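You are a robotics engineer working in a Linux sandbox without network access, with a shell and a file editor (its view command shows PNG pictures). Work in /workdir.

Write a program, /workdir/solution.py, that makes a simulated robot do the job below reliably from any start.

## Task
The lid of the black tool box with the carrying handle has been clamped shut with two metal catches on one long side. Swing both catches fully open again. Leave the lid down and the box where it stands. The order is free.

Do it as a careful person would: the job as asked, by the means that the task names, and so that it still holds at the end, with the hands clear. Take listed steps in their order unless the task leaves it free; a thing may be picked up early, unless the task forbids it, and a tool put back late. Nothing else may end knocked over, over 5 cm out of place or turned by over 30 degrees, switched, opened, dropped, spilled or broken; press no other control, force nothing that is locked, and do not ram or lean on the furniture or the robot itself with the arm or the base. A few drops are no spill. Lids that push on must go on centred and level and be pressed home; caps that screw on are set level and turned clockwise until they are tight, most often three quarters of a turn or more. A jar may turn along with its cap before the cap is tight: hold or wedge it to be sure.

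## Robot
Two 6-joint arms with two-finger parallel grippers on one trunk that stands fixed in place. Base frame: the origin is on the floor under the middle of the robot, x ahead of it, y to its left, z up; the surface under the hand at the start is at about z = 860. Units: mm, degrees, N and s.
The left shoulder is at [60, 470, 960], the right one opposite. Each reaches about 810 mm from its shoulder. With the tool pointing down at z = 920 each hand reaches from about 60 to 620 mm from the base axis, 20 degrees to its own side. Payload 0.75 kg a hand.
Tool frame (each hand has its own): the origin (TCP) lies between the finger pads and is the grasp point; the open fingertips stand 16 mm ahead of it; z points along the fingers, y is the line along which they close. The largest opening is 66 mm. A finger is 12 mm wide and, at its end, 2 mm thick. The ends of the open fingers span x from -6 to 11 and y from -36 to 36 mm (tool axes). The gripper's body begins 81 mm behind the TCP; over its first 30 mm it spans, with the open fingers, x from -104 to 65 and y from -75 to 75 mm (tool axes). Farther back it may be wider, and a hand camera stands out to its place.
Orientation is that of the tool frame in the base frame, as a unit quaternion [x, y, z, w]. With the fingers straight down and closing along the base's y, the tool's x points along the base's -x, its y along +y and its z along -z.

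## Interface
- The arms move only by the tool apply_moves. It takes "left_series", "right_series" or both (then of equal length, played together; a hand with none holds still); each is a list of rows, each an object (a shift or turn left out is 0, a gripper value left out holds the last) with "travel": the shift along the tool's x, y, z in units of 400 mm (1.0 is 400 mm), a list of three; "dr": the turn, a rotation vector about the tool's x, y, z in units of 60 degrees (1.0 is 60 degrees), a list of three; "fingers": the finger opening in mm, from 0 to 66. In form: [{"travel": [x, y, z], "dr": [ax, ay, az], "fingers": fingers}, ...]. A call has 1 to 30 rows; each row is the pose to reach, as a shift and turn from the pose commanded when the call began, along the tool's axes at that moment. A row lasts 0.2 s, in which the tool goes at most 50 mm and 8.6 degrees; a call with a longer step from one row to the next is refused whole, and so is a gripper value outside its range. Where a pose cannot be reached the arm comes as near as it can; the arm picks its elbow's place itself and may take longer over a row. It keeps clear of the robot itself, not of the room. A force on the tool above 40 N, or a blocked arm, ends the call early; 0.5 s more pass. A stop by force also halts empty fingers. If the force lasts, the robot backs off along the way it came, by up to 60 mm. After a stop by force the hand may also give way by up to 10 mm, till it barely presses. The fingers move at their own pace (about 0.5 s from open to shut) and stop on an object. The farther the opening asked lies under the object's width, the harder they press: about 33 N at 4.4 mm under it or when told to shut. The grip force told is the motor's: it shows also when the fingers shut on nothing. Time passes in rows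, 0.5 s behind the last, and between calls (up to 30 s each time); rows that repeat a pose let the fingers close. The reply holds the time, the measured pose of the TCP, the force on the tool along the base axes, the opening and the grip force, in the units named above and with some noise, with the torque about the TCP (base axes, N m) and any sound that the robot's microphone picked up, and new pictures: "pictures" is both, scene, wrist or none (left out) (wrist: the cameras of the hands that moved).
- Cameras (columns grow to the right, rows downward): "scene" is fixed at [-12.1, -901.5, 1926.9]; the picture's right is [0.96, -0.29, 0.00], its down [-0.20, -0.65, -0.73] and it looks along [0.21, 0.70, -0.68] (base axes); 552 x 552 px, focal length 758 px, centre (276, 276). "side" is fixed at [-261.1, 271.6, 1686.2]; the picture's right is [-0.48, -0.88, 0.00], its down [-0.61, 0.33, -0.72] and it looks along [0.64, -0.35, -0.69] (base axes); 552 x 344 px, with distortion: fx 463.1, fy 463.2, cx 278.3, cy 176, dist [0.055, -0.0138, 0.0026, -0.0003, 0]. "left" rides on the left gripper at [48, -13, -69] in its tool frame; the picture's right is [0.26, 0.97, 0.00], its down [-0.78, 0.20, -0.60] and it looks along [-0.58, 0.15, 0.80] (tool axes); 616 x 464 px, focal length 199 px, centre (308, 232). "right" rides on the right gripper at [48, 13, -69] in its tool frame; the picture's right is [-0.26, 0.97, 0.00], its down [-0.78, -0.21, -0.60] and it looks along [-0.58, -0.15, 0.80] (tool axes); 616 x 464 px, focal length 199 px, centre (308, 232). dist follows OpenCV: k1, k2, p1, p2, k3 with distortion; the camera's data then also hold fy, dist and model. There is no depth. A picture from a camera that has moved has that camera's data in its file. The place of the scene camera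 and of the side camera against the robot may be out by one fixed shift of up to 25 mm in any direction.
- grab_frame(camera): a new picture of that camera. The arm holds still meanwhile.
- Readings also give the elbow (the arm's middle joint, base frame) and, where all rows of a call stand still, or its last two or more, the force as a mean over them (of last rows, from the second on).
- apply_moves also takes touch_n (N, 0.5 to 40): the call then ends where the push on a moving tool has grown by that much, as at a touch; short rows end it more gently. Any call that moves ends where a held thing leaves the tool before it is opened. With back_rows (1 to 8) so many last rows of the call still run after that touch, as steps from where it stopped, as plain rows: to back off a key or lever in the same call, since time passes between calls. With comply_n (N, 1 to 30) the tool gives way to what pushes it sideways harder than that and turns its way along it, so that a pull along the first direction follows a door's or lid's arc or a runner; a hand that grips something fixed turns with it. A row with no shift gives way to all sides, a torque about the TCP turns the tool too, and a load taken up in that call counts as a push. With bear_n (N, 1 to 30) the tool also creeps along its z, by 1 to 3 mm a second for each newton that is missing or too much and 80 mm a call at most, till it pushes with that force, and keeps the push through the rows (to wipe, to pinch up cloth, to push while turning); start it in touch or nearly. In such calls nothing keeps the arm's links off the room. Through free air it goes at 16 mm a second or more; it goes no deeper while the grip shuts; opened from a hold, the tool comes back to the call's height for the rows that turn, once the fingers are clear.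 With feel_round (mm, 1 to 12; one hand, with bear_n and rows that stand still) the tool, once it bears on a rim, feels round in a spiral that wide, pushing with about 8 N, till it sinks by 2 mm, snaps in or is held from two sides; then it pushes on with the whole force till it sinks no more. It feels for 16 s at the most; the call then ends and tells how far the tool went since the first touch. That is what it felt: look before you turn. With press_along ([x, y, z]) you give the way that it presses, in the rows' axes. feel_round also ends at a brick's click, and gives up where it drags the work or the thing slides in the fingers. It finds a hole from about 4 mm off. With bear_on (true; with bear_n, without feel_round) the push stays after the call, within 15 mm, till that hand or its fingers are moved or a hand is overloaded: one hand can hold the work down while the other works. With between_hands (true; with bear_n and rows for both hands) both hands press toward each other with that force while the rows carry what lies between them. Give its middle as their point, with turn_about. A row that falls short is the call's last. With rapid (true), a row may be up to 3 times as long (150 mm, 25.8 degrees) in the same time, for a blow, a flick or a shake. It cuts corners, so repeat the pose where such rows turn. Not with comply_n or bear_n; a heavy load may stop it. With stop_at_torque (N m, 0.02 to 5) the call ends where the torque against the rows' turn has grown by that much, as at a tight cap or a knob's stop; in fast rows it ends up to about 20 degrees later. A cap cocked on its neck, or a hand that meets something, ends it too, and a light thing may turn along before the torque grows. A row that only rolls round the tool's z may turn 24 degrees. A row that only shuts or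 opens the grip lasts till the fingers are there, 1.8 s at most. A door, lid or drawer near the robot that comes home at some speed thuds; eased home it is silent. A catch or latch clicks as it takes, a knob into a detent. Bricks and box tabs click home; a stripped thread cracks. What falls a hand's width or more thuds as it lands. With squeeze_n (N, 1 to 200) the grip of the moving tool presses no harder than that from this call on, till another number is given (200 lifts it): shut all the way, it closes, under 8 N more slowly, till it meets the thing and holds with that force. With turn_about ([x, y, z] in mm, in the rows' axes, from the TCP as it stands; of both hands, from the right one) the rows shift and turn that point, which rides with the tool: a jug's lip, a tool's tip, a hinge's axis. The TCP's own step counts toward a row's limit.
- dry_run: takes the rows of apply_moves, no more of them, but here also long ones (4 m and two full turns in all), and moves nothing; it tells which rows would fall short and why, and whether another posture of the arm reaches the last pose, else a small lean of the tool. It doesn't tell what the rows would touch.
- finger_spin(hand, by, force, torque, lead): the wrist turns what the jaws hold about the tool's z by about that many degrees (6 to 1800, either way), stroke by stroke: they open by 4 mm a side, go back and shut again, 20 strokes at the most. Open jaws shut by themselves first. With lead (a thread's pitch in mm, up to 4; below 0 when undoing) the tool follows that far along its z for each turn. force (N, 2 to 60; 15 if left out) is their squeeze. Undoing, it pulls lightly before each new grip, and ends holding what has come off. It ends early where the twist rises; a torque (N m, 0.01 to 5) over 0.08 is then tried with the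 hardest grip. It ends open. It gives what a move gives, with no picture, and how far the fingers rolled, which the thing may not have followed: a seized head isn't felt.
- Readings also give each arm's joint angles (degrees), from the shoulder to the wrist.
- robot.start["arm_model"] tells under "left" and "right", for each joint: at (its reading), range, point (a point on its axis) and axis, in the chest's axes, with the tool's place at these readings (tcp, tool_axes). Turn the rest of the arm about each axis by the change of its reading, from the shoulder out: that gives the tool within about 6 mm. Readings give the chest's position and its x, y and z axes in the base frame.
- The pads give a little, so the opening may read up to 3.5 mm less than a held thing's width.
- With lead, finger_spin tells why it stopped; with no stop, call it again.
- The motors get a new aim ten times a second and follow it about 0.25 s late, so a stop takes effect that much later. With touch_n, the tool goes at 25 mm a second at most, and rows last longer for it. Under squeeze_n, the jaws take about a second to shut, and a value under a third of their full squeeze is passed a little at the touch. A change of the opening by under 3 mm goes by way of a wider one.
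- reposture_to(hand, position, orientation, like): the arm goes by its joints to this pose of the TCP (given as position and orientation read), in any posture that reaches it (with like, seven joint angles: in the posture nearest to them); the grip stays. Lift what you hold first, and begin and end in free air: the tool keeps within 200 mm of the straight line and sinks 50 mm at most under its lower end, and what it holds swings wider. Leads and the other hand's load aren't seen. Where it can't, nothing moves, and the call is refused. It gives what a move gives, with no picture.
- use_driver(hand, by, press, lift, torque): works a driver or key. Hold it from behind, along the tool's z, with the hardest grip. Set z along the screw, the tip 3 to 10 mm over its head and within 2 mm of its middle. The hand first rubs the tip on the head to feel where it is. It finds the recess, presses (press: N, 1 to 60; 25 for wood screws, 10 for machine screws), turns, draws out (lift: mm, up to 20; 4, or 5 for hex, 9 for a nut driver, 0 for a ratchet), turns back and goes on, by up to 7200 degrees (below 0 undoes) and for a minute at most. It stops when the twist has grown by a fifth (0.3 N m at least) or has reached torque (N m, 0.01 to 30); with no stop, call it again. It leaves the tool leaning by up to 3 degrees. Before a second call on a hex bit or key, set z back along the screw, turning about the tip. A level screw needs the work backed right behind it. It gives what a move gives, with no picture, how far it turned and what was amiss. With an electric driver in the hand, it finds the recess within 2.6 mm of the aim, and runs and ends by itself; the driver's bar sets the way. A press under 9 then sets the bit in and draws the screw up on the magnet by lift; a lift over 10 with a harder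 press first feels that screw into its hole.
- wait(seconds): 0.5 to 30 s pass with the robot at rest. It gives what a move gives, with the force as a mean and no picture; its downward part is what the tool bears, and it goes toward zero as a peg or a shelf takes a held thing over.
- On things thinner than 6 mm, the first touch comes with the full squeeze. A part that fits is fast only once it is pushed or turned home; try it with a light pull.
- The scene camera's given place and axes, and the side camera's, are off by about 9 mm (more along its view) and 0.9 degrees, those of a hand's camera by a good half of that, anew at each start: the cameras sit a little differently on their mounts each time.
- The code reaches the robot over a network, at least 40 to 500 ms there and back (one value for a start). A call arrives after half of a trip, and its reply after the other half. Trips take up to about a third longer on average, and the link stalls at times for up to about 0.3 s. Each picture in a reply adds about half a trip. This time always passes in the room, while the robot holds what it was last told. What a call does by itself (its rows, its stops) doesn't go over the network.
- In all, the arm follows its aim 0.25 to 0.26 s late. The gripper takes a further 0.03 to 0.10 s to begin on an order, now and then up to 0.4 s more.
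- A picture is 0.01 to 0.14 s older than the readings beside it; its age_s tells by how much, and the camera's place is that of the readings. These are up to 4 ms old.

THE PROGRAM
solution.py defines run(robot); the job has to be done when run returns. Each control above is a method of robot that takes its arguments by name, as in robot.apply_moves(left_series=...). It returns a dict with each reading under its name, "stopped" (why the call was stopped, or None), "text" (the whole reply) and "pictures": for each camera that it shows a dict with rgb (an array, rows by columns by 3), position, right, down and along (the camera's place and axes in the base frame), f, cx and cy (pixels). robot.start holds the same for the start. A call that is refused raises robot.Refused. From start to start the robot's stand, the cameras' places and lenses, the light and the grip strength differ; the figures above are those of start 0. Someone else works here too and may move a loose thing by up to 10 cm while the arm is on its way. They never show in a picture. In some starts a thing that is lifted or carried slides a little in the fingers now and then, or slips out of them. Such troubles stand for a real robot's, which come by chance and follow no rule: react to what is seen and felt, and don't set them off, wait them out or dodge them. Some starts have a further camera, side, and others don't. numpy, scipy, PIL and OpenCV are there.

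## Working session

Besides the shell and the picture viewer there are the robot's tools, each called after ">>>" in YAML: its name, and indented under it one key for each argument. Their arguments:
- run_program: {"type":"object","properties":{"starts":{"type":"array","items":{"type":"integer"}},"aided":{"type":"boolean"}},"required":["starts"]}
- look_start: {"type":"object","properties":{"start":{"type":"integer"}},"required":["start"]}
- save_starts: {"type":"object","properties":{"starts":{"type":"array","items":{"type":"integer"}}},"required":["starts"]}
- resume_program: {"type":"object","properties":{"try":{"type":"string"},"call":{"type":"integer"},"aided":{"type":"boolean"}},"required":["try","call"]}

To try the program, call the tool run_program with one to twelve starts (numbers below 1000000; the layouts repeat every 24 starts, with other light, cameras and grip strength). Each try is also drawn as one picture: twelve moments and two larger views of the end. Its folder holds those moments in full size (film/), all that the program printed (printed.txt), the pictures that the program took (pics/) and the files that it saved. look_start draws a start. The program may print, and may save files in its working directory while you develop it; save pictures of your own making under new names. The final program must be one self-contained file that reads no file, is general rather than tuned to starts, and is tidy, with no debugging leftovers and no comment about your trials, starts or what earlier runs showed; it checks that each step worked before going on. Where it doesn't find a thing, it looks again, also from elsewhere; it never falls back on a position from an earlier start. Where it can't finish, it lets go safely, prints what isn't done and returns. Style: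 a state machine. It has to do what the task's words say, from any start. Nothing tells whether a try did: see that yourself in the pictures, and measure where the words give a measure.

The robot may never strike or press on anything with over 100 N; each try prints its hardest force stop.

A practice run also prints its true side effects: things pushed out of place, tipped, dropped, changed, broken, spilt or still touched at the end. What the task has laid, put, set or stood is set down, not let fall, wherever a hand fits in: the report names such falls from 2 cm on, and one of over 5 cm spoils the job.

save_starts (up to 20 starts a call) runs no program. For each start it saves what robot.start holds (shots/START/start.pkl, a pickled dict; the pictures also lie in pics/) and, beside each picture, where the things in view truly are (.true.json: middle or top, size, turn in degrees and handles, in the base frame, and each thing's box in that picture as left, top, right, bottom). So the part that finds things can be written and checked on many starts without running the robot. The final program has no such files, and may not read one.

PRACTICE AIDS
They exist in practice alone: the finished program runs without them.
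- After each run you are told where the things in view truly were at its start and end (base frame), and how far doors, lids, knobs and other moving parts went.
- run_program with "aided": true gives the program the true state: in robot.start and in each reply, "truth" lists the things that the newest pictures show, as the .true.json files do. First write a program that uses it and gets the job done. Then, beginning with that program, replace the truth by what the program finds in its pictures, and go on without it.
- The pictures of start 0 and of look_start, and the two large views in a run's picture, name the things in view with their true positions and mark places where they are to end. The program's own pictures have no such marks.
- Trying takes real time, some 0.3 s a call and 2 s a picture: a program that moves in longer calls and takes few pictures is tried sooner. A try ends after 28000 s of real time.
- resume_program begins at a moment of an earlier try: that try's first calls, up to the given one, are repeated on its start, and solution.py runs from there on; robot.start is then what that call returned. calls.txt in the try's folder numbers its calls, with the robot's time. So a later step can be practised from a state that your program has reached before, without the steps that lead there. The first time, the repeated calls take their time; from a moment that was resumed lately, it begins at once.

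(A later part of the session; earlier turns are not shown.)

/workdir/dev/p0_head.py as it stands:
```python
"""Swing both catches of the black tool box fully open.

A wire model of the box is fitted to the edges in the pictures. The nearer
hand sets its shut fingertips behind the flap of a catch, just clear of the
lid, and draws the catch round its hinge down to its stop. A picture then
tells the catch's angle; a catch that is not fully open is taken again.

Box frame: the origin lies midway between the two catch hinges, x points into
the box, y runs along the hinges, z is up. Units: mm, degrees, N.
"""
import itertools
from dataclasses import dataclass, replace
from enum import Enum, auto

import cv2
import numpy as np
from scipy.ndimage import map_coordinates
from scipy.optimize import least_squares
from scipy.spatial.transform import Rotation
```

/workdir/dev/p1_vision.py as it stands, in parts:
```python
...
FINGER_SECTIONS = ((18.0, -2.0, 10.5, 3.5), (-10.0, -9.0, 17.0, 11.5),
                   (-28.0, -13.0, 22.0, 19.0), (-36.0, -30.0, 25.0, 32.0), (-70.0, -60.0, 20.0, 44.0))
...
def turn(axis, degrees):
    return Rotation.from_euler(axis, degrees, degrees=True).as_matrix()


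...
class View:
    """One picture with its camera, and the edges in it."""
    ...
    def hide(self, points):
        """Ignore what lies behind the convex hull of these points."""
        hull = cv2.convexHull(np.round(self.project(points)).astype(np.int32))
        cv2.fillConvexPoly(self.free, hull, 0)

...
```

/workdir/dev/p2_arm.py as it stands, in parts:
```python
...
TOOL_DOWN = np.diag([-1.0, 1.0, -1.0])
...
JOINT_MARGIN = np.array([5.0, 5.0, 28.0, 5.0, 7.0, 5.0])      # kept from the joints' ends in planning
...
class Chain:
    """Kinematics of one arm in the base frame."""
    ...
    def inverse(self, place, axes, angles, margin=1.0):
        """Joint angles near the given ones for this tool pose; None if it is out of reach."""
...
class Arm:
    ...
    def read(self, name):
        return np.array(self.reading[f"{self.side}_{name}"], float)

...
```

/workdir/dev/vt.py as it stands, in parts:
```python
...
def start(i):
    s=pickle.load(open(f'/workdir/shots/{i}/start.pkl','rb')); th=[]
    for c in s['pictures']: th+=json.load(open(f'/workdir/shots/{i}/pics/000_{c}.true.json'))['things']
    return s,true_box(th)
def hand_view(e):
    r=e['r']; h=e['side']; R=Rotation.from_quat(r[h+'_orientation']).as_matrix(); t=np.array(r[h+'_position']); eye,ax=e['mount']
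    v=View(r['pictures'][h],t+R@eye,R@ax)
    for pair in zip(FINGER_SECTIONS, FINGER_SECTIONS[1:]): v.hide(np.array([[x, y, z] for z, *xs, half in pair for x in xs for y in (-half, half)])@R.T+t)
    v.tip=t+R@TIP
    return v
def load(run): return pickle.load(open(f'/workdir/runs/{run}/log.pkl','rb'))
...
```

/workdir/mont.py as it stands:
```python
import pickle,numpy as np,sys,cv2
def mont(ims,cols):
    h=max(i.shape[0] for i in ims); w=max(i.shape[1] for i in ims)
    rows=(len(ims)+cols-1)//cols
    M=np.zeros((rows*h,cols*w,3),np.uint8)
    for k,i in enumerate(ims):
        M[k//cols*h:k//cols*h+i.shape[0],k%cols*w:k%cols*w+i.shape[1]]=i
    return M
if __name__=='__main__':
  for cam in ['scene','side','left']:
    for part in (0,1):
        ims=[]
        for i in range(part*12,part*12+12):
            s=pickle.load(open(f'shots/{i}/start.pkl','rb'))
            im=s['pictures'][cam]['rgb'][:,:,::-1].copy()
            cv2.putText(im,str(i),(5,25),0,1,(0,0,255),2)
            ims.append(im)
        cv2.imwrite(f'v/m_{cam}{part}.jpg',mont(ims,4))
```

```bash
cd /workdir && cat dev/p4_dev.py dev/p5_faults.py dev/vt.py dev/show.py; ls runs | tail -30
```

```text
# ======================================================= development logging
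import pickle, time
np.set_printoptions(precision=1, suppress=True, linewidth=200)
LOG = []
class Spy:
    def __init__(s, robot): s.r = robot; s.start = robot.start; s.Refused = robot.Refused; s.last = robot.start; LOG.append(dict(tag='start', r=dict(robot.start)))
    def __getattr__(s, name):
        def call(**kw):
            r = getattr(s.r, name)(**kw); s.last = r if 't' in r else s.last
            LOG.append(dict(tag=STATE[0], r=dict(r), kw=kw))
            for l in r['text'].split('\n'):
                if not l.startswith(('t:', 'left_', 'right_', 'chest', 'left joints', 'right joints', 'stops so far', 'taken', 'stopped: no', 'stopped: None')): print('   !', l)
            return r
        return call
STATE = ['']
def truth(r):
    T = {t['name']: t for t in r.get('truth', [])}
    if 'black spares box' not in T: return None
    b = T['black spares box']; A = turn('z', b['yaw'] + 90)
    if all(n in T for n in CATCH_NAMES):
        p = [np.array(T[n]['pivot']) for n in CATCH_NAMES]; d = p[0] - p[1]
        return Box((p[0] + p[1]) / 2, turn('z', np.degrees(np.arctan2(-d[0], d[1]))), np.array([T[n]['now'] for n in CATCH_NAMES]))
    return Box(np.array(b['centre']) + A @ [-96.5, 0, 44], A, np.array([T[n]['now'] if n in T else np.nan for n in CATCH_NAMES]))
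def wrap_state(name):
    f = getattr(Job, name)
    def g(self):
        STATE[0] = name
        return f(self)
    setattr(Job, name, g)
for s_ in State:
    if s_ is not State.END: wrap_state(s_.name.lower())
def f1(a): return '(' + ' '.join('%.1f' % x for x in np.ravel(a)) + ')'
def f0(a): return '(' + ' '.join('%.0f' % x for x in np.ravel(a)) + ')'
_move = Arm.move
def move(self, poses, *a, **kw):
    try: _move(self, poses, *a, **kw)
    finally:
        tb = truth(self.reading); LOG[-1].update(side=self.side, want=poses[-1], sag=self.sag.copy())
        print('%2d %-8s' % (len(LOG) - 1, STATE[0]), self.side[0], 'err', f1(self.tip - poses[-1][0]), 'F', f0(self.read('ft_force')), 'sag', f1(self.sag[1:3]), 'true', tb and f1([*tb.origin[:2], tb.yaw, *tb.angles]))
Arm.move = move
_look = Job.look
def look(self, search, *a):
    def spy(view, guess):
        seen = search(view, guess); tb = truth(self.arm.reading); tip = seen.from_base(self.arm.tip)
        LOG[-1].update(seen=dict(seen.__dict__, angles=seen.angles.copy()), guess=dict(guess.__dict__, angles=guess.angles.copy()), mount=self.arm.mount, catch=self.catch, side=self.arm.side, roll=self.roll)
        print('      tip', f1(tip - hinge(self.catch)), 'jump', f1(tip - guess.from_base(self.arm.tip)), 'rot', f1(turn_vector(seen.axes @ (tb.axes.T if tb else np.eye(3)))), 'yaw %.1f' % self.box.yaw, 'ang', f1(seen.angles), 'ev %.0f m %.2f %.2f' % (seen.evidence, seen.body_match, seen.catch_match[self.catch]))
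        return seen
    return _look(self, spy, *a)
Job.look = look
_fm = fit_mount
def fit_mount(picture, eye, axes, opening):
    m = _fm(picture, eye, axes, opening); print('  mount', m and f1([m[0] - eye, turn_vector(m[1] @ axes.T)])); return m
_run = run
def run(robot):
    import contextlib
    try:
        with open('out.txt', 'w') as f, contextlib.redirect_stdout(f): _run(Spy(robot))
    finally:
        pickle.dump(LOG, open('log.pkl', 'wb'))
        for l in open('out.txt'):
            if l[0].isupper() and 'is fully open' not in l: print(l, end='')

KEYS = {3: (-189, 372, 1650), 7: (415, -452, 1484), 8: (24, -570, 1753), 10: (50, -669, 1680), 9: (498, -707, 1705)}
FAULT = [None]; COUNT = {}
def nth(name):
    COUNT[name] = COUNT.get(name, 0) + 1; return COUNT[name]
_fm2 = fit_mount
def fit_mount(*a):
    m = _fm2(*a); n = nth('mount')
    return None if FAULT[0] == 3 and n in (1, 2, 4) else m
_st = search_table
def search_table(*a):
    b = _st(*a); print('  table', f0(b.origin), '%.0f' % b.evidence)
    return replace(b, evidence=0) if FAULT[0] == 3 and nth('table') < 3 else b
_al = Job.align
def align(self):
    n = nth('align'); d = {(7, 1): [-60, 70, 0], (10, 1): [45, 60, 0], (10, 3): [14, -14, 0]}.get((FAULT[0], n))
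    if d: self.box.origin = self.box.origin + d; print('FAULT shift', d)
    return _al(self)
Job.align = align
_hook = Job.hook
def hook(self):
    s = _hook(self)
    if FAULT[0] == 3 and nth('hook') == 1:
        print('FAULT miss'); self.box.origin = self.box.origin + [0, 0, 16]; self.arm.move([(self.arm.tip + [0, 0, 14], self.arm.axes)], SLOW, touching=True)
    return s
Job.hook = hook
_stroke = Job.stroke
def stroke(self, bearing, roll, **o):
    cut = {(7, 1): 5, (8, 1): -15, (8, 2): 40, (8, 4): 85}.get((FAULT[0], nth('stroke')))
    if cut is None: return _stroke(self, bearing, roll, **o)
    _stroke(self, cut, roll); raise Trouble('FAULT cut at %d' % cut)
Job.stroke = stroke
_lr = Job.least_roll
Job.least_roll = lambda self, point, lean: max(_lr(self, point, lean), 48 if FAULT[0] == 10 and point[2] > 100 else 0)
_run2 = run
def run(robot):
    FAULT[0] = {v: k for k, v in KEYS.items()}.get(tuple(round(float(x)) for x in robot.start['pictures']['scene']['position']))
    _run2(robot)
import sys,pickle,json,time,os
exec(open('/workdir/dev/p0_head.py').read()+open('/workdir/dev/p1_vision.py').read())
sys.path.insert(0,'/workdir')
from mont import mont
np.set_printoptions(precision=1,suppress=True,linewidth=200)
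def draw(view,box,size=600,crop=True,label=''):
    w=Wires(box,view.eye); px,n,l=w.in_view(view,box); ok=l>0
    H,W=view.free.shape
    lo,hi=(np.maximum(px[ok].min(0)-25,0).astype(int),np.minimum(px[ok].max(0)+25,[W,H]).astype(int)) if crop and ok.any() else (np.zeros(2,int),np.array([W,H]))
    if not isinstance(crop,bool):
        k=ok&(w.parts==crop[0]); c=(px[k].min(0)+px[k].max(0))/2; r=max(px[k].max(0)-px[k].min(0))/2+15; lo=np.maximum(c-r,0).astype(int); hi=np.minimum(c+r,[W,H]).astype(int)
    S=size/max(hi-lo); rgb=255*(view.rgb/255)**.7; rgb[view.free==0]+=[0,0,40]
    im=cv2.resize(np.clip(rgb,0,255).astype(np.uint8)[lo[1]:hi[1],lo[0]:hi[0],::-1],None,fx=S,fy=S,interpolation=cv2.INTER_CUBIC)
    m=view.match(px,n,w.outline)
    for p,mm in zip(px[ok],m[ok]): cv2.circle(im,tuple(np.round((p-lo+.5)*S-.5).astype(int)),1,(0,255,0) if mm>.5 else (0,0,255),-1)
    cv2.putText(im,label,(5,20),0,.6,(255,0,255),2)
    return im
def true_box(things):
    T={t['name']:t for t in things}; b=T['black spares box']; A=turn('z',b['yaw']+90)
    return Box(np.array(b['centre'])+A@[-96.5,0,44],A,np.array([T[n]['now'] if n in T else np.nan for n in CATCH_NAMES]))
def start(i):
    s=pickle.load(open(f'/workdir/shots/{i}/start.pkl','rb')); th=[]
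    for c in s['pictures']: th+=json.load(open(f'/workdir/shots/{i}/pics/000_{c}.true.json'))['things']
    return s,true_box(th)
def hand_view(e):
    r=e['r']; h=e['side']; R=Rotation.from_quat(r[h+'_orientation']).as_matrix(); t=np.array(r[h+'_position']); eye,ax=e['mount']
    v=View(r['pictures'][h],t+R@eye,R@ax)
    for pair in zip(FINGER_SECTIONS, FINGER_SECTIONS[1:]): v.hide(np.array([[x, y, z] for z, *xs, half in pair for x in xs for y in (-half, half)])@R.T+t)
    v.tip=t+R@TIP
    return v
def load(run): return pickle.load(open(f'/workdir/runs/{run}/log.pkl','rb'))
import glob
def truth(r):
    T = {t['name']: t for t in r.get('truth', [])}
    if all(n in T for n in CATCH_NAMES):
        p = [np.array(T[n]['pivot']) for n in CATCH_NAMES]; d = p[0] - p[1]
        return Box((p[0] + p[1]) / 2, turn('z', np.degrees(np.arctan2(-d[0], d[1]))), np.array([T[n]['now'] for n in CATCH_NAMES]))
    return true_box(r['truth']) if 'black spares box' in T else None
def runs(*pats): return sorted(os.path.basename(p) for pat in pats for p in glob.glob(f'/workdir/runs/{pat}*'))
from vt import *
run=sys.argv[1]; L=pickle.load(open(f'/workdir/runs/{run}/log.pkl','rb'))
def hand_view(e):
    r=e['r']; h=e['side']; R=Rotation.from_quat(r[h+'_orientation']).as_matrix(); t=np.array(r[h+'_position']); eye,ax=e['mount']
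    v=View(r['pictures'][h],t+R@eye,R@ax)
    for pair in zip(FINGER_SECTIONS, FINGER_SECTIONS[1:]): v.hide(np.array([[x, y, z] for z, *xs, half in pair for x in xs for y in (-half, half)])@R.T+t)
    return v
ks=[int(k) for k in sys.argv[2].split(',')] if len(sys.argv)>2 and sys.argv[2]!='all' else range(len(L))
size=int(sys.argv[3]) if len(sys.argv)>3 else 500
ims=[draw(hand_view(L[k]),Box(**L[k]['seen']),size,crop=(L[k]['catch'],) if len(sys.argv)>4 else True,label=f"{k} {L[k]['tag']}") for k in ks if 'seen' in L[k]]
cv2.imwrite('/workdir/v/z.jpg',mont(ims,min(len(ims),2000//size)))
003_start1
004_start6
005_start6
006_start1
006_start2
006_start6
007_start1
007_start2
007_start6
008_start4
008_start5
008_start6
009_start24
009_start31
009_start32
009_start33
009_start34
009_start35
009_start36
009_start37
009_start40
009_start43
010_start10
010_start3
010_start7
010_start8
010_start9
```

```bash
cd /workdir && head -60 runs/010_start8/out.txt; echo; cat runs/010_start9/out.txt
```

```text
 1 park     l err (0.9 -0.3 -2.7) F (12 -3 8) sag (0.4 0.2) true None
  mount (-3.3 -4.4 8.6 2.1 -0.2 0.5)
 2 park     r err (0.6 0.5 -2.3) F (10 1 7) sag (0.0 0.3) true None
  mount (-0.4 -4.4 -4.4 -1.2 0.4 -0.1)
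  table (401 88 966) 349
  table (421 110 969) 112
 5 inspect  l err (-1.4 -2.4 0.7) F (-8 16 -10) sag (0.9 -0.6) true (403.0 100.0 -0.0 -0.0 -0.0)
      tip (-67.6 57.6 167.7) jump (3.8 -14.0 -1.0) rot (-3.5 2.5 -1.3) yaw 0.1 ang (0.0 0.0) ev 447 m 0.84 0.82
 6 align    l err (2.9 2.1 -3.4) F (-23 21 -15) sag (1.3 -0.8) true (403.0 100.0 -0.0 -0.0 -0.0)
      tip (35.4 -1.1 116.3) jump (-3.9 -3.3 -5.4) rot (-4.5 1.8 -1.2) yaw -1.2 ang (0.0 0.0) ev 305 m 0.93 0.87
 7 align    l err (-0.6 -0.8 -1.3) F (24 -22 11) sag (1.0 -0.0) true (403.0 100.0 -0.0 -0.0 -0.0)
      tip (35.6 -0.7 89.8) jump (-0.2 0.1 -0.4) rot (-4.4 1.9 -0.4) yaw 1.1 ang (0.0 0.0) ev 325 m 0.97 0.83
 8 hook     l err (-0.8 -0.1 1.6) F (21 -22 10) sag (1.0 -0.0) true (403.0 100.0 -0.0 -0.0 -0.0)
      tip (35.1 -0.1 73.2) jump (-0.5 -0.1 0.1) rot (-4.4 1.9 0.0) yaw 1.9 ang (0.0 0.0) ev 303 m 0.98 0.75
 9 draw     l err (5.8 3.1 0.8) F (23 -19 7) sag (1.0 -0.0) true (401.0 101.0 -0.7 -0.0 1.4)
DRAW: FAULT cut at -15
10 recover  l err (-6.2 -3.8 1.2) F (-19 21 -15) sag (0.6 0.6) true (401.0 101.0 -0.7 -0.0 0.1)
  table (398 89 966) 276
  table (412 109 984) 19
13 inspect  l err (-3.8 1.1 0.3) F (9 -15 12) sag (0.3 0.7) true (401.0 101.0 -0.7 -0.0 0.1)
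      tip (-99.2 91.0 184.9) jump (4.6 -14.0 -0.5) rot (-3.6 2.5 -1.4) yaw -0.8 ang (0.0 0.0) ev 367 m 0.87 0.83
14 align    l err (4.3 -1.1 -2.0) F (-22 20 -16) sag (1.9 -1.7) true (401.0 101.0 -0.7 -0.0 0.1)
      tip (38.1 -0.2 116.4) jump (-2.7 0.9 -6.7) rot (-4.6 1.9 -1.5) yaw 0.2 ang (0.0 0.0) ev 296 m 0.95 0.86
15 align    l err (-1.1 1.5 -0.2) F (14 -12 4) sag (0.8 0.3) true (401.0 101.0 -0.7 -0.0 0.1)
      tip (35.4 1.9 91.1) jump (0.0 0.4 -0.1) rot (-4.7 1.9 -0.7) yaw 0.4 ang (0.0 0.0) ev 312 m 0.95 0.87
16 hook     l err (0.9 0.5 2.0) F (22 -21 9) sag (0.8 0.3) true (401.0 101.0 -0.7 -0.0 0.1)
      tip (37.1 0.4 73.4) jump (-0.2 -0.0 -0.1) rot (-4.7 1.8 -0.4) yaw 1.2 ang (0.0 0.0) ev 309 m 0.98 0.84
17 draw     l err (0.8 0.9 5.7) F (13 -16 6) sag (0.8 0.3) true (386.0 105.0 -6.9 -0.0 0.1)
DRAW: FAULT cut at 40
18 recover  l err (-1.1 0.0 2.8) F (-11 17 -12) sag (0.6 0.2) true (386.0 105.0 -6.9 -0.0 0.1)
  table (383 92 967) 223
  table (408 106 955) -19
21 inspect  l err (-1.3 -0.6 -1.7) F (10 -17 7) sag (0.6 0.4) true (386.0 105.0 -6.9 -0.0 0.1)
      tip (-85.7 38.7 147.2) jump (5.5 -14.6 -1.1) rot (-3.6 2.8 -0.7) yaw -6.7 ang (0.0 0.0) ev 357 m 0.86 0.75
22 align    l err (1.8 0.3 -1.8) F (-22 22 -16) sag (0.7 0.6) true (386.0 105.0 -6.9 -0.0 0.1)
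      tip (36.7 3.1 116.7) jump (-1.5 2.7 -6.5) rot (-4.4 2.2 -0.5) yaw -4.9 ang (0.0 0.0) ev 312 m 0.90 0.90
23 align    l err (-0.1 0.2 1.1) F (0 0 -6) sag (0.5 0.7) true (386.0 105.0 -6.9 -0.0 0.1)
      tip (36.0 0.6 92.5) jump (-0.3 0.4 -0.0) rot (-4.8 2.3 -0.6) yaw -5.9 ang (0.0 0.0) ev 319 m 0.96 0.88
24 hook     l err (0.7 -0.9 1.1) F (22 -23 11) sag (0.5 0.7) true (386.0 105.0 -6.9 -0.0 0.0)
      tip (36.7 -0.5 73.1) jump (-0.5 0.3 0.6) rot (-4.8 2.4 0.0) yaw -6.0 ang (0.0 0.0) ev 305 m 0.99 0.82
25 draw     l err (1.2 1.1 -0.8) F (11 -17 4) sag (0.5 0.7) true (371.5 111.0 -12.7 -0.0 0.0)
      tip (-42.9 3.1 41.3) jump (12.5 1.9 9.5) rot (-4.0 3.0 4.6) yaw -5.4 ang (0.0 68.4) ev 102 m 0.64 0.30
DRAW: the right catch is not where it was expected
26 recover  l err (-3.3 -2.0 3.5) F (-11 16 -11) sag (0.5 -0.2) true (371.5 111.0 -12.7 -0.0 0.0)
  table (370 99 965) 177
  table (386 110 959) 85
29 inspect  l err (-1.2 -0.6 -3.5) F (7 -12 4) sag (0.8 -0.0) true (371.5 111.0 -12.7 -0.0 0.0)
      tip (-63.2 61.0 162.4) jump (7.9 -12.1 -2.2) rot (-3.8 2.8 -1.1) yaw -12.6 ang (0.0 0.0) ev 448 m 0.86 0.77
30 align    l err (3.8 -0.0 -0.2) F (-21 21 -15) sag (1.2 -0.6) true (371.5 111.0 -12.7 -0.0 0.0)
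      tip (37.8 -0.4 118.7) jump (-2.0 -1.2 -6.2) rot (-4.5 2.6 -0.5) yaw -12.3 ang (0.0 0.0) ev 292 m 0.85 0.89
31 align    l err (-1.2 1.0 -1.2) F (21 -22 12) sag (0.7 0.4) true (371.5 111.0 -12.7 -0.0 0.0)
      tip (33.9 1.2 90.6) jump (-0.7 0.4 1.3) rot (-4.9 2.7 -0.6) yaw -11.4 ang (0.0 0.0) ev 317 m 0.96 0.85
32 hook     l err (-0.9 -1.0 3.0) F (20 -20 9) sag (0.7 0.4) true (371.5 111.0 -12.7 -0.0 0.0)
      tip (35.1 -1.0 73.5) jump (-0.2 0.1 -0.1) rot (-5.1 2.7 -0.2) yaw -11.4 ang (0.0 0.0) ev 312 m 0.99 0.81
   ! stopped in row 25 (left hand): the force on the tool passed its limit at 40 N (the readings are from after the stop); the commanded pose is now the measured one
33 draw     l err (1.6 -9.1 61.5) F (-1 2 5) sag (0.7 0.4) true (317.5 128.0 -29.6 0.0 -0.0)
DRAW: the left hand stopped: stopped in row 25 (left hand): the force on the tool passed its limit at 40 N (the readings are from after the stop); the commanded pose is now the measured one
34 recover  l err (-1.4 0.0 0.1) F (2 -0 -10) sag (0.7 -0.0) true (323.0 130.0 -32.4 -0.0 -0.0)
  table (321 117 967) 371
  table (339 132 959) 142

 1 park     l err (-1.1 2.2 0.9) F (-0 0 -9) sag (0.0 0.0) true (403.0 50.0 -0.0 -0.0 -0.0)
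  mount (-4.5 2.6 4.6 1.2 -0.5 0.6)
 2 park     r err (-0.9 -2.0 0.1) F (-6 2 -8) sag (0.0 0.0) true None
  mount (-5.5 -6.5 1.6 -0.9 -0.7 0.3)
  table (399 58 967) 490
  table (415 49 971) 268
 6 inspect  r err (-14.7 8.8 -5.0) F (-10 -20 -12) sag (0.6 -0.3) true (403.0 50.0 -0.0 -0.0 -0.0)
      tip (-91.4 89.0 157.9) jump (-1.9 6.0 -5.1) rot (3.3 1.6 -0.6) yaw 0.7 ang (0.9 4.7) ev 242 m 0.86 0.50
 7 align    r err (0.7 -0.3 -0.1) F (-12 -10 -6) sag (0.2 0.7) true (403.0 50.0 -0.0 -0.0 -0.0)
      tip (28.3 -1.1 122.5) jump (-2.0 -0.8 -2.4) rot (3.4 1.1 -1.2) yaw -0.6 ang (0.5 0.4) ev 562 m 0.81 0.95
 8 align    r err (-1.2 -1.3 2.8) F (12 10 3) sag (0.0 0.4) true (403.0 50.0 -0.0 -0.0 -0.0)
      tip (28.3 -1.4 95.1) jump (-0.0 -0.0 0.1) rot (3.4 0.9 -1.5) yaw 0.1 ang (0.4 0.2) ev 581 m 0.77 0.96
 9 hook     r err (0.2 0.2 5.8) F (14 12 9) sag (0.0 0.4) true (403.0 50.0 -0.0 -0.0 -0.0)
      tip (30.2 -0.0 78.0) jump (0.5 -0.2 0.0) rot (3.4 0.8 -1.7) yaw -0.2 ang (0.0 0.0) ev 549 m 0.76 0.92
10 draw     r err (-2.3 -0.4 -1.7) F (11 14 2) sag (0.0 0.4) true (403.0 50.0 -0.0 -0.0 0.0)
      tip (-58.6 -0.3 34.0) jump (0.2 0.2 3.1) rot (3.7 1.4 -1.9) yaw -0.5 ang (0.0 67.1) ev 349 m 0.79 0.43
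DRAW: the right catch is not where it was expected
11 recover  r err (1.6 0.7 0.8) F (-8 -14 -9) sag (0.0 0.1) true (403.0 50.0 -0.0 -0.0 0.0)
  table (399 56 970) 346
  table (414 48 969) 166
14 inspect  r err (-0.4 2.7 -1.9) F (-8 -21 -14) sag (0.7 -0.7) true (403.0 50.0 -0.0 -0.0 0.0)
      tip (-102.2 71.8 178.1) jump (-1.8 5.1 -5.0) rot (3.3 1.7 -0.4) yaw 0.7 ang (1.2 1.4) ev 264 m 0.87 0.71
15 align    r err (-0.2 -1.0 -3.4) F (-21 -16 -13) sag (0.4 0.6) true (403.0 50.0 -0.0 -0.0 0.0)
      tip (33.4 0.7 119.2) jump (-0.3 1.7 -2.5) rot (3.4 1.4 -1.0) yaw 0.8 ang (0.0 0.5) ev 569 m 0.87 0.92
16 align    r err (1.6 -0.6 0.8) F (20 18 9) sag (0.9 -0.5) true (403.0 50.0 -0.0 -0.0 0.0)
      tip (35.7 -0.4 92.5) jump (0.2 0.2 0.8) rot (3.4 1.1 -1.2) yaw 0.4 ang (0.0 0.2) ev 573 m 0.85 0.92
17 hook     r err (-0.8 -0.5 4.2) F (19 17 9) sag (0.9 -0.5) true (403.0 50.0 -0.0 -0.0 0.0)
      tip (33.6 -1.0 74.4) jump (0.4 -0.5 -0.6) rot (3.5 0.9 -1.7) yaw 0.2 ang (0.0 0.0) ev 535 m 0.75 0.90
18 draw     r err (-1.0 -2.9 1.0) F (11 15 4) sag (0.9 -0.5) true (403.0 50.0 -0.0 -0.0 74.8)
      tip (-56.0 -2.0 36.7) jump (0.7 1.0 3.5) rot (3.9 1.3 -1.8) yaw -0.4 ang (0.0 75.6) ev 458 m 0.77 0.93
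19 press    r err (-1.1 -0.2 2.3) F (-7 -16 -2) sag (0.9 -0.5) true (403.0 50.0 -0.0 -0.0 109.1)
20 press    r err (-1.8 0.3 3.8) F (-9 -14 -2) sag (0.9 -0.5) true (403.0 50.0 -0.0 -0.0 110.0)
21 press    r err (-2.0 0.9 6.4) F (-10 -13 0) sag (0.9 -0.5) true (403.0 50.0 -0.0 -0.0 110.0)
22 withdraw r err (3.3 -2.4 2.6) F (-8 -18 -12) sag (0.4 0.0) true (403.0 50.0 -0.0 -0.0 110.0)
23 inspect  r err (-0.6 2.3 2.3) F (-8 -20 -14) sag (0.8 -1.1) true (403.0 50.0 -0.0 -0.0 110.0)
      tip (-100.7 65.9 185.3) jump (-0.0 -0.5 -2.0) rot (3.3 1.9 -0.5) yaw -0.4 ang (1.4 107.4) ev 366 m 0.89 0.92
25 choose   r err (-4.2 -3.2 -2.7) F (-7 1 -9) sag (0.8 -1.1) true None
26 inspect  l err (-8.5 -7.9 -3.5) F (-7 16 -14) sag (0.5 -0.0) true (403.0 50.0 -0.0 -0.0 110.0)
      tip (-112.5 -69.2 183.7) jump (-3.9 2.6 2.3) rot (-0.8 -2.4 1.0) yaw 0.8 ang (2.1 107.8) ev 254 m 0.86 0.48
INSPECT: the left catch is not where it was expected
  table (399 57 969) 533
  table (414 45 966) 298
29 inspect  l err (1.3 -0.1 -1.3) F (-7 18 -10) sag (0.4 0.4) true (403.0 50.0 -0.0 -0.0 110.0)
      tip (-93.1 -106.7 145.2) jump (-4.4 7.5 -3.5) rot (-0.8 -2.6 0.9) yaw 0.6 ang (0.0 107.0) ev 288 m 0.85 0.60
30 align    l err (1.7 0.1 -1.4) F (-23 17 -17) sag (0.7 0.3) true (403.0 50.0 -0.0 -0.0 110.0)
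      tip (38.0 1.7 124.0) jump (-0.1 1.6 0.4) rot (-0.8 -2.6 1.2) yaw 0.8 ang (0.0 107.0) ev 235 m 0.59 0.71
31 align    l err (-0.7 1.4 2.2) F (22 -18 12) sag (0.3 0.5) true (403.0 50.0 -0.0 -0.0 110.0)
      tip (34.4 1.9 96.4) jump (-1.3 0.5 2.8) rot (0.6 -2.2 1.4) yaw 0.4 ang (0.0 3.0) ev 362 m 0.81 0.86
32 hook     l err (0.7 -0.5 2.9) F (19 -15 9) sag (0.3 0.5) true (403.0 50.0 -0.0 -0.0 110.0)
      tip (37.4 -0.6 74.4) jump (0.2 -0.1 0.0) rot (0.7 -2.2 1.1) yaw 0.7 ang (0.0 3.0) ev 305 m 0.83 0.90
33 draw     l err (0.9 -0.1 1.4) F (10 -13 3) sag (0.3 0.5) true (403.0 50.0 -0.0 74.4 110.0)
      tip (-55.5 0.5 34.3) jump (0.2 0.6 0.2) rot (-0.4 -3.3 -0.2) yaw 0.4 ang (74.4 109.6) ev 403 m 0.81 0.88
34 press    l err (0.3 -2.0 5.3) F (-1 -4 15) sag (0.3 0.5) true (405.0 49.0 -0.0 110.0 110.0)
35 press    l err (-0.6 -2.4 7.8) F (-3 -2 16) sag (0.3 0.5) true (405.0 49.0 -0.0 110.0 110.0)
36 withdraw l err (1.0 1.4 1.4) F (-8 13 -10) sag (0.3 0.5) true (405.0 49.0 -0.0 110.0 110.0)
37 inspect  l err (0.5 -0.8 -1.8) F (-9 20 -15) sag (0.8 0.1) true (405.0 49.0 -0.0 110.0 110.0)
      tip (-93.1 -112.2 147.2) jump (-3.6 2.5 -0.9) rot (-0.6 -2.8 1.3) yaw -1.0 ang (110.2 106.5) ev 368 m 0.88 0.86
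39 finish   l err (-1.5 1.1 2.2) F (-5 -1 -8) sag (0.8 0.3) true None
The left catch is fully open.
The right catch is fully open.
```

```bash
cd /workdir && cat shots/8/pics/000_scene.true.json; ls runs/010_start8 runs/010_start8/film
```

```text
{"time_s": 0.0, "things": [{"name": "left catch", "centre": [406.0, 184.0, 1012.0], "handles": [[395.0, 184.0, 1029.0]], "moves": "turns", "axis": [0.0, -1.0, 0.0], "pivot": [403.0, 184.0, 965.0], "now": -0.0, "shut_open": [0.0, 110.0], "box": [248, 168, 276, 218]}, {"name": "right catch", "centre": [406.0, 16.0, 1012.0], "handles": [[395.0, 16.0, 1029.0]], "moves": "turns", "axis": [0.0, -1.0, 0.0], "pivot": [403.0, 16.0, 965.0], "now": -0.0, "shut_open": [0.0, 110.0], "box": [298, 228, 329, 280]}, {"name": "black spares box lid", "centre": [499.0, 100.0, 1026.0], "handles": [[408.0, 100.0, 990.0]], "moves": "turns", "axis": [0.0, 1.0, 0.0], "pivot": [591.0, 100.0, 984.0], "now": -0.0, "shut_open": [0.0, 105.0], "box": [247, 133, 423, 287]}, {"name": "black spares box", "centre": [500.0, 100.0, 921.0], "size": [300.0, 178.0, 123.0], "yaw": -90.0, "tilt": 0, "foot_top_z": [860.0, 983.0], "box": [247, 183, 419, 329]}]}runs/010_start8:
calls.txt
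film
film.png
log.pkl
out.txt
pics
printed.txt
solution.py

runs/010_start8/film:
00_0s.png
01_21s.png
02_44s.png
03_72s.png
04_91s.png
05_112s.png
06_135s.png
07_153s.png
08_186s.png
09_237s.png
10_282s.png
11_323s.png
```

```bash
cd /workdir && cat dev/stats.py; for r in runs/007* runs/008* runs/009* runs/010_start{3,7}; do echo $r; grep -A2 -E "^ ?[0-9]+ hook" $r/out.txt | grep -v "^--" | sed -E 's/ sag \([^)]*\)//; s/ jump \([^)]*\)//; s/ yaw.*//' | paste - - - | awk '{$1="";print}' | sed -E 's/err \([^)]*\) //g; s/F \([^)]*\) //g' ; done
```

```text
from vt import *
from collections import defaultdict
S=defaultdict(list)
for run in runs(*sys.argv[1:]):
    prev=''
    for e in load(run):
        r=e['r']; tag=e['tag']+('2' if prev==e['tag']=='align' else ''); prev=e['tag']
        if 'want' not in e: continue
        h=e['side']; tip=np.array(r[h+'_position'])+Rotation.from_quat(r[h+'_orientation']).as_matrix()@TIP; tb=truth(r)
        if tag in('align2','hook','press'): S[tag+' err'].append(tip-e['want'][0])
        if 'seen' in e:
            b=Box(**e['seen']); g=Box(**e['guess']); c=e['catch']
            if tag=='inspect' and b.angles[c]>50: tag='check'
            S[tag+' tip,jump'].append(np.r_[b.from_base(tip)-hinge(c),b.from_base(tip)-g.from_base(tip)])
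            S[tag+' ev,body,catch,ang,angerr'].append([b.evidence,100*b.body_match,100*b.catch_match[c],b.angles[c],b.angles[c]-(tb.angles[c] if tb else 0)])
for k in sorted(S): A=np.array(S[k]); print(k,len(A),'min',A.min(0),'med',np.median(A,0),'max',A.max(0))
runs/007_start1
runs/007_start2
runs/007_start6
runs/008_start4
 hook l true (403.0 50.0 -0.0 -0.0 -0.0) tip (36.8 0.3 73.7) rot (0.0 1.9 -2.7) 9 draw l true (403.0 50.0 -0.0 76.9 -0.0)
 hook r true (403.5 50.0 0.3 110.0 -0.0) tip (34.5 -0.4 73.4) rot (1.7 2.6 -1.8) 18 draw r true (403.0 50.0 -0.0 110.0 77.9)
runs/008_start5
 hook l true (404.0 100.0 -0.0 -0.0 -0.0) tip (36.9 0.1 73.3) rot (-3.8 3.9 2.3) 9 draw l true (403.0 100.0 -0.0 74.8 -0.0)
 hook l true (403.0 100.0 -0.0 109.5 -0.0) tip (37.0 2.3 73.6) rot (-3.6 4.6 1.4) 17 draw l true (399.5 102.0 -1.0 110.0 73.2)
runs/008_start6
 hook l true (354.0 100.0 -0.0 -0.0 -0.0) tip (34.7 -1.7 73.7) rot (-0.7 -1.9 3.3) 9 draw l true (353.0 100.0 -0.0 72.8 -0.0)
 hook l true (355.0 99.0 -0.0 110.0 -0.0) tip (35.7 0.5 74.0) rot (-1.5 -1.2 3.0) 17 draw l true (353.0 100.0 -0.7 110.0 71.7)
runs/009_start24
 hook l true (353.0 100.0 -0.0 -0.0 -0.0) tip (37.2 -0.2 73.3) rot (-4.3 2.2 3.1) 9 draw l true (353.0 100.0 -0.0 72.6 -0.0)
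 hook l true (353.5 100.0 0.3 110.0 -0.0) tip (36.8 1.0 74.1) rot (-4.7 3.2 2.5) 17 draw l true (351.5 101.0 -0.3 110.0 72.1)
runs/009_start31
 hook l true (403.5 50.0 -0.3 -0.0 -0.0) tip (38.0 -1.3 73.2) rot (2.7 -3.2 -3.0) 9 draw l true (403.0 50.0 -0.0 75.4 -0.0)
 hook r true (405.0 49.0 -0.0 110.0 -0.0) tip (37.7 0.4 73.5) rot (-1.4 -3.4 2.4) 18 draw r true (405.0 49.0 -0.0 110.0 75.7)
runs/009_start32
 hook l true (403.0 100.0 -0.0 -0.0 -0.0) tip (36.8 2.0 73.9) rot (-4.4 1.9 0.2) 9 draw l true (403.0 100.0 -0.0 73.3 -0.0)
 hook l true (403.0 100.0 -0.0 110.0 -0.0) tip (35.6 -0.1 74.0) rot (-3.9 2.2 0.3) 17 draw l true (401.0 101.0 -0.7 110.0 74.1)
runs/009_start33
 hook l true (403.0 50.0 -0.0 -0.0 -0.0) tip (34.0 -0.6 73.8) rot (0.9 -2.1 1.4) 9 draw l true (403.0 50.0 -0.0 76.4 -0.0)
 hook r true (407.0 48.0 -0.0 110.0 -0.0) tip (37.1 0.4 73.9) rot (3.7 1.1 -1.4) 18 draw r true (406.5 48.0 0.3 110.0 73.1)
runs/009_start34
 hook l true (403.0 100.0 -0.0 -0.0 -0.0) tip (34.8 -0.1 72.7) rot (-3.0 2.6 2.0) 9 draw l true (403.0 100.0 -0.0 73.3 -0.0)
 hook l true (403.0 100.0 -0.0 107.7 -0.0) tip (34.7 -1.0 73.7) rot (-2.9 3.2 1.6) 17 draw l true (401.0 101.0 -0.7 108.0 75.3)
runs/009_start35
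 hook l true (403.0 50.0 -0.0 -0.0 -0.0) tip (36.4 0.2 72.7) rot (-5.3 0.0 -1.7) 9 draw l true (403.0 50.0 -0.0 73.2 -0.0)
 hook r true (403.5 50.0 0.3 110.0 -0.0) tip (36.4 -0.3 73.8) rot (-3.3 -1.0 0.3) 18 draw r true (403.5 50.0 0.3 110.0 76.0)
runs/009_start36
 hook l true (403.0 100.0 -0.0 -0.0 -0.0) tip (35.2 0.0 73.8) rot (-0.2 2.0 -1.6) 9 draw l true (403.0 100.0 -0.0 76.1 -0.0)
 hook l true (405.0 99.0 -0.0 110.0 -0.0) tip (36.8 1.4 73.8) rot (-0.1 0.8 -1.7) 17 draw l true (400.5 101.0 -1.7 110.0 72.9)
runs/009_start37
 hook l true (403.0 100.0 -0.0 -0.0 -0.0) tip (36.8 0.5 73.5) rot (-1.2 -1.1 -0.3) 9 draw l true (403.0 100.0 -0.0 74.1 -0.0)
 hook l true (403.0 100.0 -0.0 110.0 -0.0) tip (35.7 0.4 74.1) rot (-1.6 -1.3 -1.0) 17 draw l true (400.0 101.0 -1.4 110.0 73.6)
runs/009_start40
 hook l true (404.0 100.0 -0.0 -0.0 -0.0) tip (36.1 -0.4 73.3) rot (-1.4 -0.8 1.0) 9 draw l true (403.0 100.0 -0.0 74.9 -0.0)
 hook l true (407.0 98.0 -0.0 110.0 -0.0) tip (34.2 -0.5 73.5) rot (-1.7 -0.7 0.6) 17 draw l true (403.0 100.0 -1.4 110.0 75.0)
runs/009_start43
 hook l true (403.0 100.0 -0.0 -0.0 -0.0) tip (36.6 1.0 73.7) rot (1.7 -1.1 -2.3) 9 draw l true (403.0 100.0 -0.0 76.3 -0.0)
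 hook l true (406.0 99.0 -0.0 110.0 -0.0) tip (34.9 -0.5 73.5) rot (1.6 -2.1 -1.3) 17 draw l true (400.0 101.5 -2.1 110.0 72.5)
runs/010_start3
 hook l true (353.0 100.0 -0.0 -0.0 -0.0) tip (35.6 -0.5 73.2) rot (-1.2 1.0 -0.3) FAULT miss
 hook l true (353.0 100.0 -0.0 -0.0 -0.0) 15 draw l true (353.0 100.0 -0.0 -0.0 -0.0) tip (-57.7 -0.1 51.8) rot (-0.7 0.8 -0.1)
 hook l true (353.0 100.0 -0.0 -0.0 -0.0) tip (36.9 0.3 73.9) rot (-1.6 0.8 -0.4) 23 draw l true (350.5 101.0 -1.0 -0.0 73.7)
 hook l true (350.5 101.0 -1.0 -0.0 110.0) tip (35.4 -1.2 73.7) rot (-1.8 0.8 0.2) 33 draw l true (350.0 101.0 -0.7 73.2 110.0)
runs/010_start7
 hook r true (403.5 50.0 -0.3 -0.0 -0.0) tip (35.1 0.1 73.7) rot (-1.8 -3.3 2.4) 30 draw r true (403.0 50.0 -0.0 -0.0 28.3)
 hook r true (403.0 50.0 -0.0 -0.0 29.2) tip (-3.2 0.9 78.9) rot (-1.1 -3.0 2.1) 38 draw r true (403.0 50.0 -0.0 -0.0 77.3)
 hook l true (403.0 50.0 -0.0 -0.0 110.0) tip (35.6 1.4 73.8) rot (2.5 -3.3 -2.8) 48 draw l true (403.0 50.0 -0.0 76.4 110.0)grep: runs/007_start1/out.txt: No such file or directory
grep: runs/007_start2/out.txt: No such file or directory
grep: runs/007_start6/out.txt: No such file or directory
```

```bash
cd /workdir && cat dev/t_reach.py; cat > dev/t_reach2.py <<'E'
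from vt import *
exec(open('/workdir/dev/p2_arm.py').read())
s,_=start(8)
c=Chain(s,'left'); a0=np.array(s['left_joint angles'])[c.joints]
print(c.low,c.high,c.points,c.tcp)
for name,p in [('far',(403,16)),('far353',(353,16)),('mid',(403,34)),('near',(353,184)),('far+50',(453,0))]:
  for tag,d in [('hover',(-20,0,100)),('pinch',(3,0,68)),('end',(-68,0,-36))]:
    out=[]
    for roll in (0,5,10,15,20,25):
        ok=[]
        for lean in range(0,91,2):
            A=turn('x',-roll)@turn('y',-lean)@TOOL_DOWN
            tip=np.array([*p,965.])+d
            q=c.inverse(tip-A@[4,0,16],A,a0,JOINT_MARGIN)
            if q is not None: ok.append(lean)
        out.append(f'r{roll}:{ok[0]}-{ok[-1]}' if ok else f'r{roll}:none')
    print(name,tag,*out)
E
cd dev && python3 t_reach2.py
```

```text
import sys,pickle; sys.path.insert(0,'/workdir')
from solution import *
class R: start=pickle.load(open('/workdir/shots/0/start.pkl','rb'))
J=Job(R)
for x in (250,300,353,403,450,480,503):
    out=f'{x}:'
    for y in (-50,0,50,84,100,150,200):
        J.box=standing_box(x,y,0,np.zeros(2)); J.opened=[False,False]; J.arm=J.catch=None
        for _ in range(2):
            J.catch,J.arm=J.next_work(); J.opened[J.catch]=True; out+=' '+J.arm.side[0]
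            try:
                out+='%.0f'%(J.box.from_base(J.lookout()[0])[1]*J.arm.outward); out+='/%d'%J.least_roll(np.array([36,0,125.]),5); out+='/%d'%J.least_roll(*J.arc(110))
            except Trouble: out+='X'
        out+=' |'
    print(out)
[-175. -104.    2. -175. -105. -175.] [175.  70. 178. 175. 126. 175.] [[  60.   470.3  912.1]
 [  60.   470.3  960.1]
 [  92.2  456.8 1264. ]
 [ 271.1  381.7 1312.5]
 [ 360.6  344.2 1336.8]
 [ 359.7  344.6 1232. ]] [ 359.  345. 1137.]
far hover r0:24-90 r5:18-90 r10:10-90 r15:4-90 r20:0-90 r25:0-90
far pinch r0:22-90 r5:16-90 r10:8-90 r15:2-90 r20:0-90 r25:0-90
far end r0:0-90 r5:0-90 r10:0-90 r15:0-90 r20:0-90 r25:0-90
far353 hover r0:14-90 r5:6-90 r10:0-90 r15:0-90 r20:0-90 r25:0-90
far353 pinch r0:10-90 r5:4-90 r10:0-90 r15:0-90 r20:0-90 r25:0-90
far353 end r0:0-90 r5:0-90 r10:0-90 r15:0-90 r20:0-90 r25:0-90
mid hover r0:18-90 r5:12-90 r10:4-90 r15:0-90 r20:0-90 r25:0-90
mid pinch r0:16-90 r5:10-90 r10:4-90 r15:0-90 r20:0-90 r25:0-90
mid end r0:0-90 r5:0-90 r10:0-90 r15:0-90 r20:0-90 r25:0-90
near hover r0:0-90 r5:0-90 r10:0-90 r15:0-90 r20:0-90 r25:0-90
near pinch r0:0-90 r5:0-90 r10:0-90 r15:0-90 r20:0-90 r25:0-90
near end r0:0-90 r5:0-90 r10:0-90 r15:0-84 r20:0-76 r25:0-66
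far+50 hover r0:40-90 r5:34-90 r10:28-90 r15:22-90 r20:14-90 r25:8-90
far+50 pinch r0:38-90 r5:32-90 r10:26-90 r15:20-90 r20:14-90 r25:8-90
far+50 end r0:4-90 r5:0-90 r10:0-90 r15:0-90 r20:0-90 r25:0-90
```

```bash
cd /workdir && mkdir -p old && cp dev/p*.py old/ && cd dev && cat > t_mask.py <<'E'
from vt import *
L=load('010_start9'); ims=[]
mounts={e['side']:e['mount'] for e in L if 'mount' in e}
for k in (1,2):
    e=L[k]; h=e['side']; r=e['r']; eye,ax=mounts[h]; v=View(r['pictures'][h],eye,ax); o=r[h+'_gripper_width']
    for s in (1,-1):
        for pair in zip(FINGER_SECTIONS, FINGER_SECTIONS[1:]): v.hide(np.array([[x, s*(o/2+y), z] for z, *xs, half in pair for x in xs for y in (-1.5, half)]))
    rgb=255*(v.rgb/255)**.6; rgb[v.free==0]+=[0,0,70]; ims.append(cv2.resize(np.clip(rgb,0,255).astype(np.uint8)[...,::-1],None,fx=1.2,fy=1.2))
for k in (14,18):
    v=hand_view(L[k]); rgb=255*(v.rgb/255)**.6; rgb[v.free==0]+=[0,0,70]; ims.append(cv2.resize(np.clip(rgb,0,255).astype(np.uint8)[...,::-1],None,fx=1.2,fy=1.2))
cv2.imwrite('/workdir/v/z.jpg',mont(ims,2))
E
python3 t_mask.py
```

```text
(no output)
```

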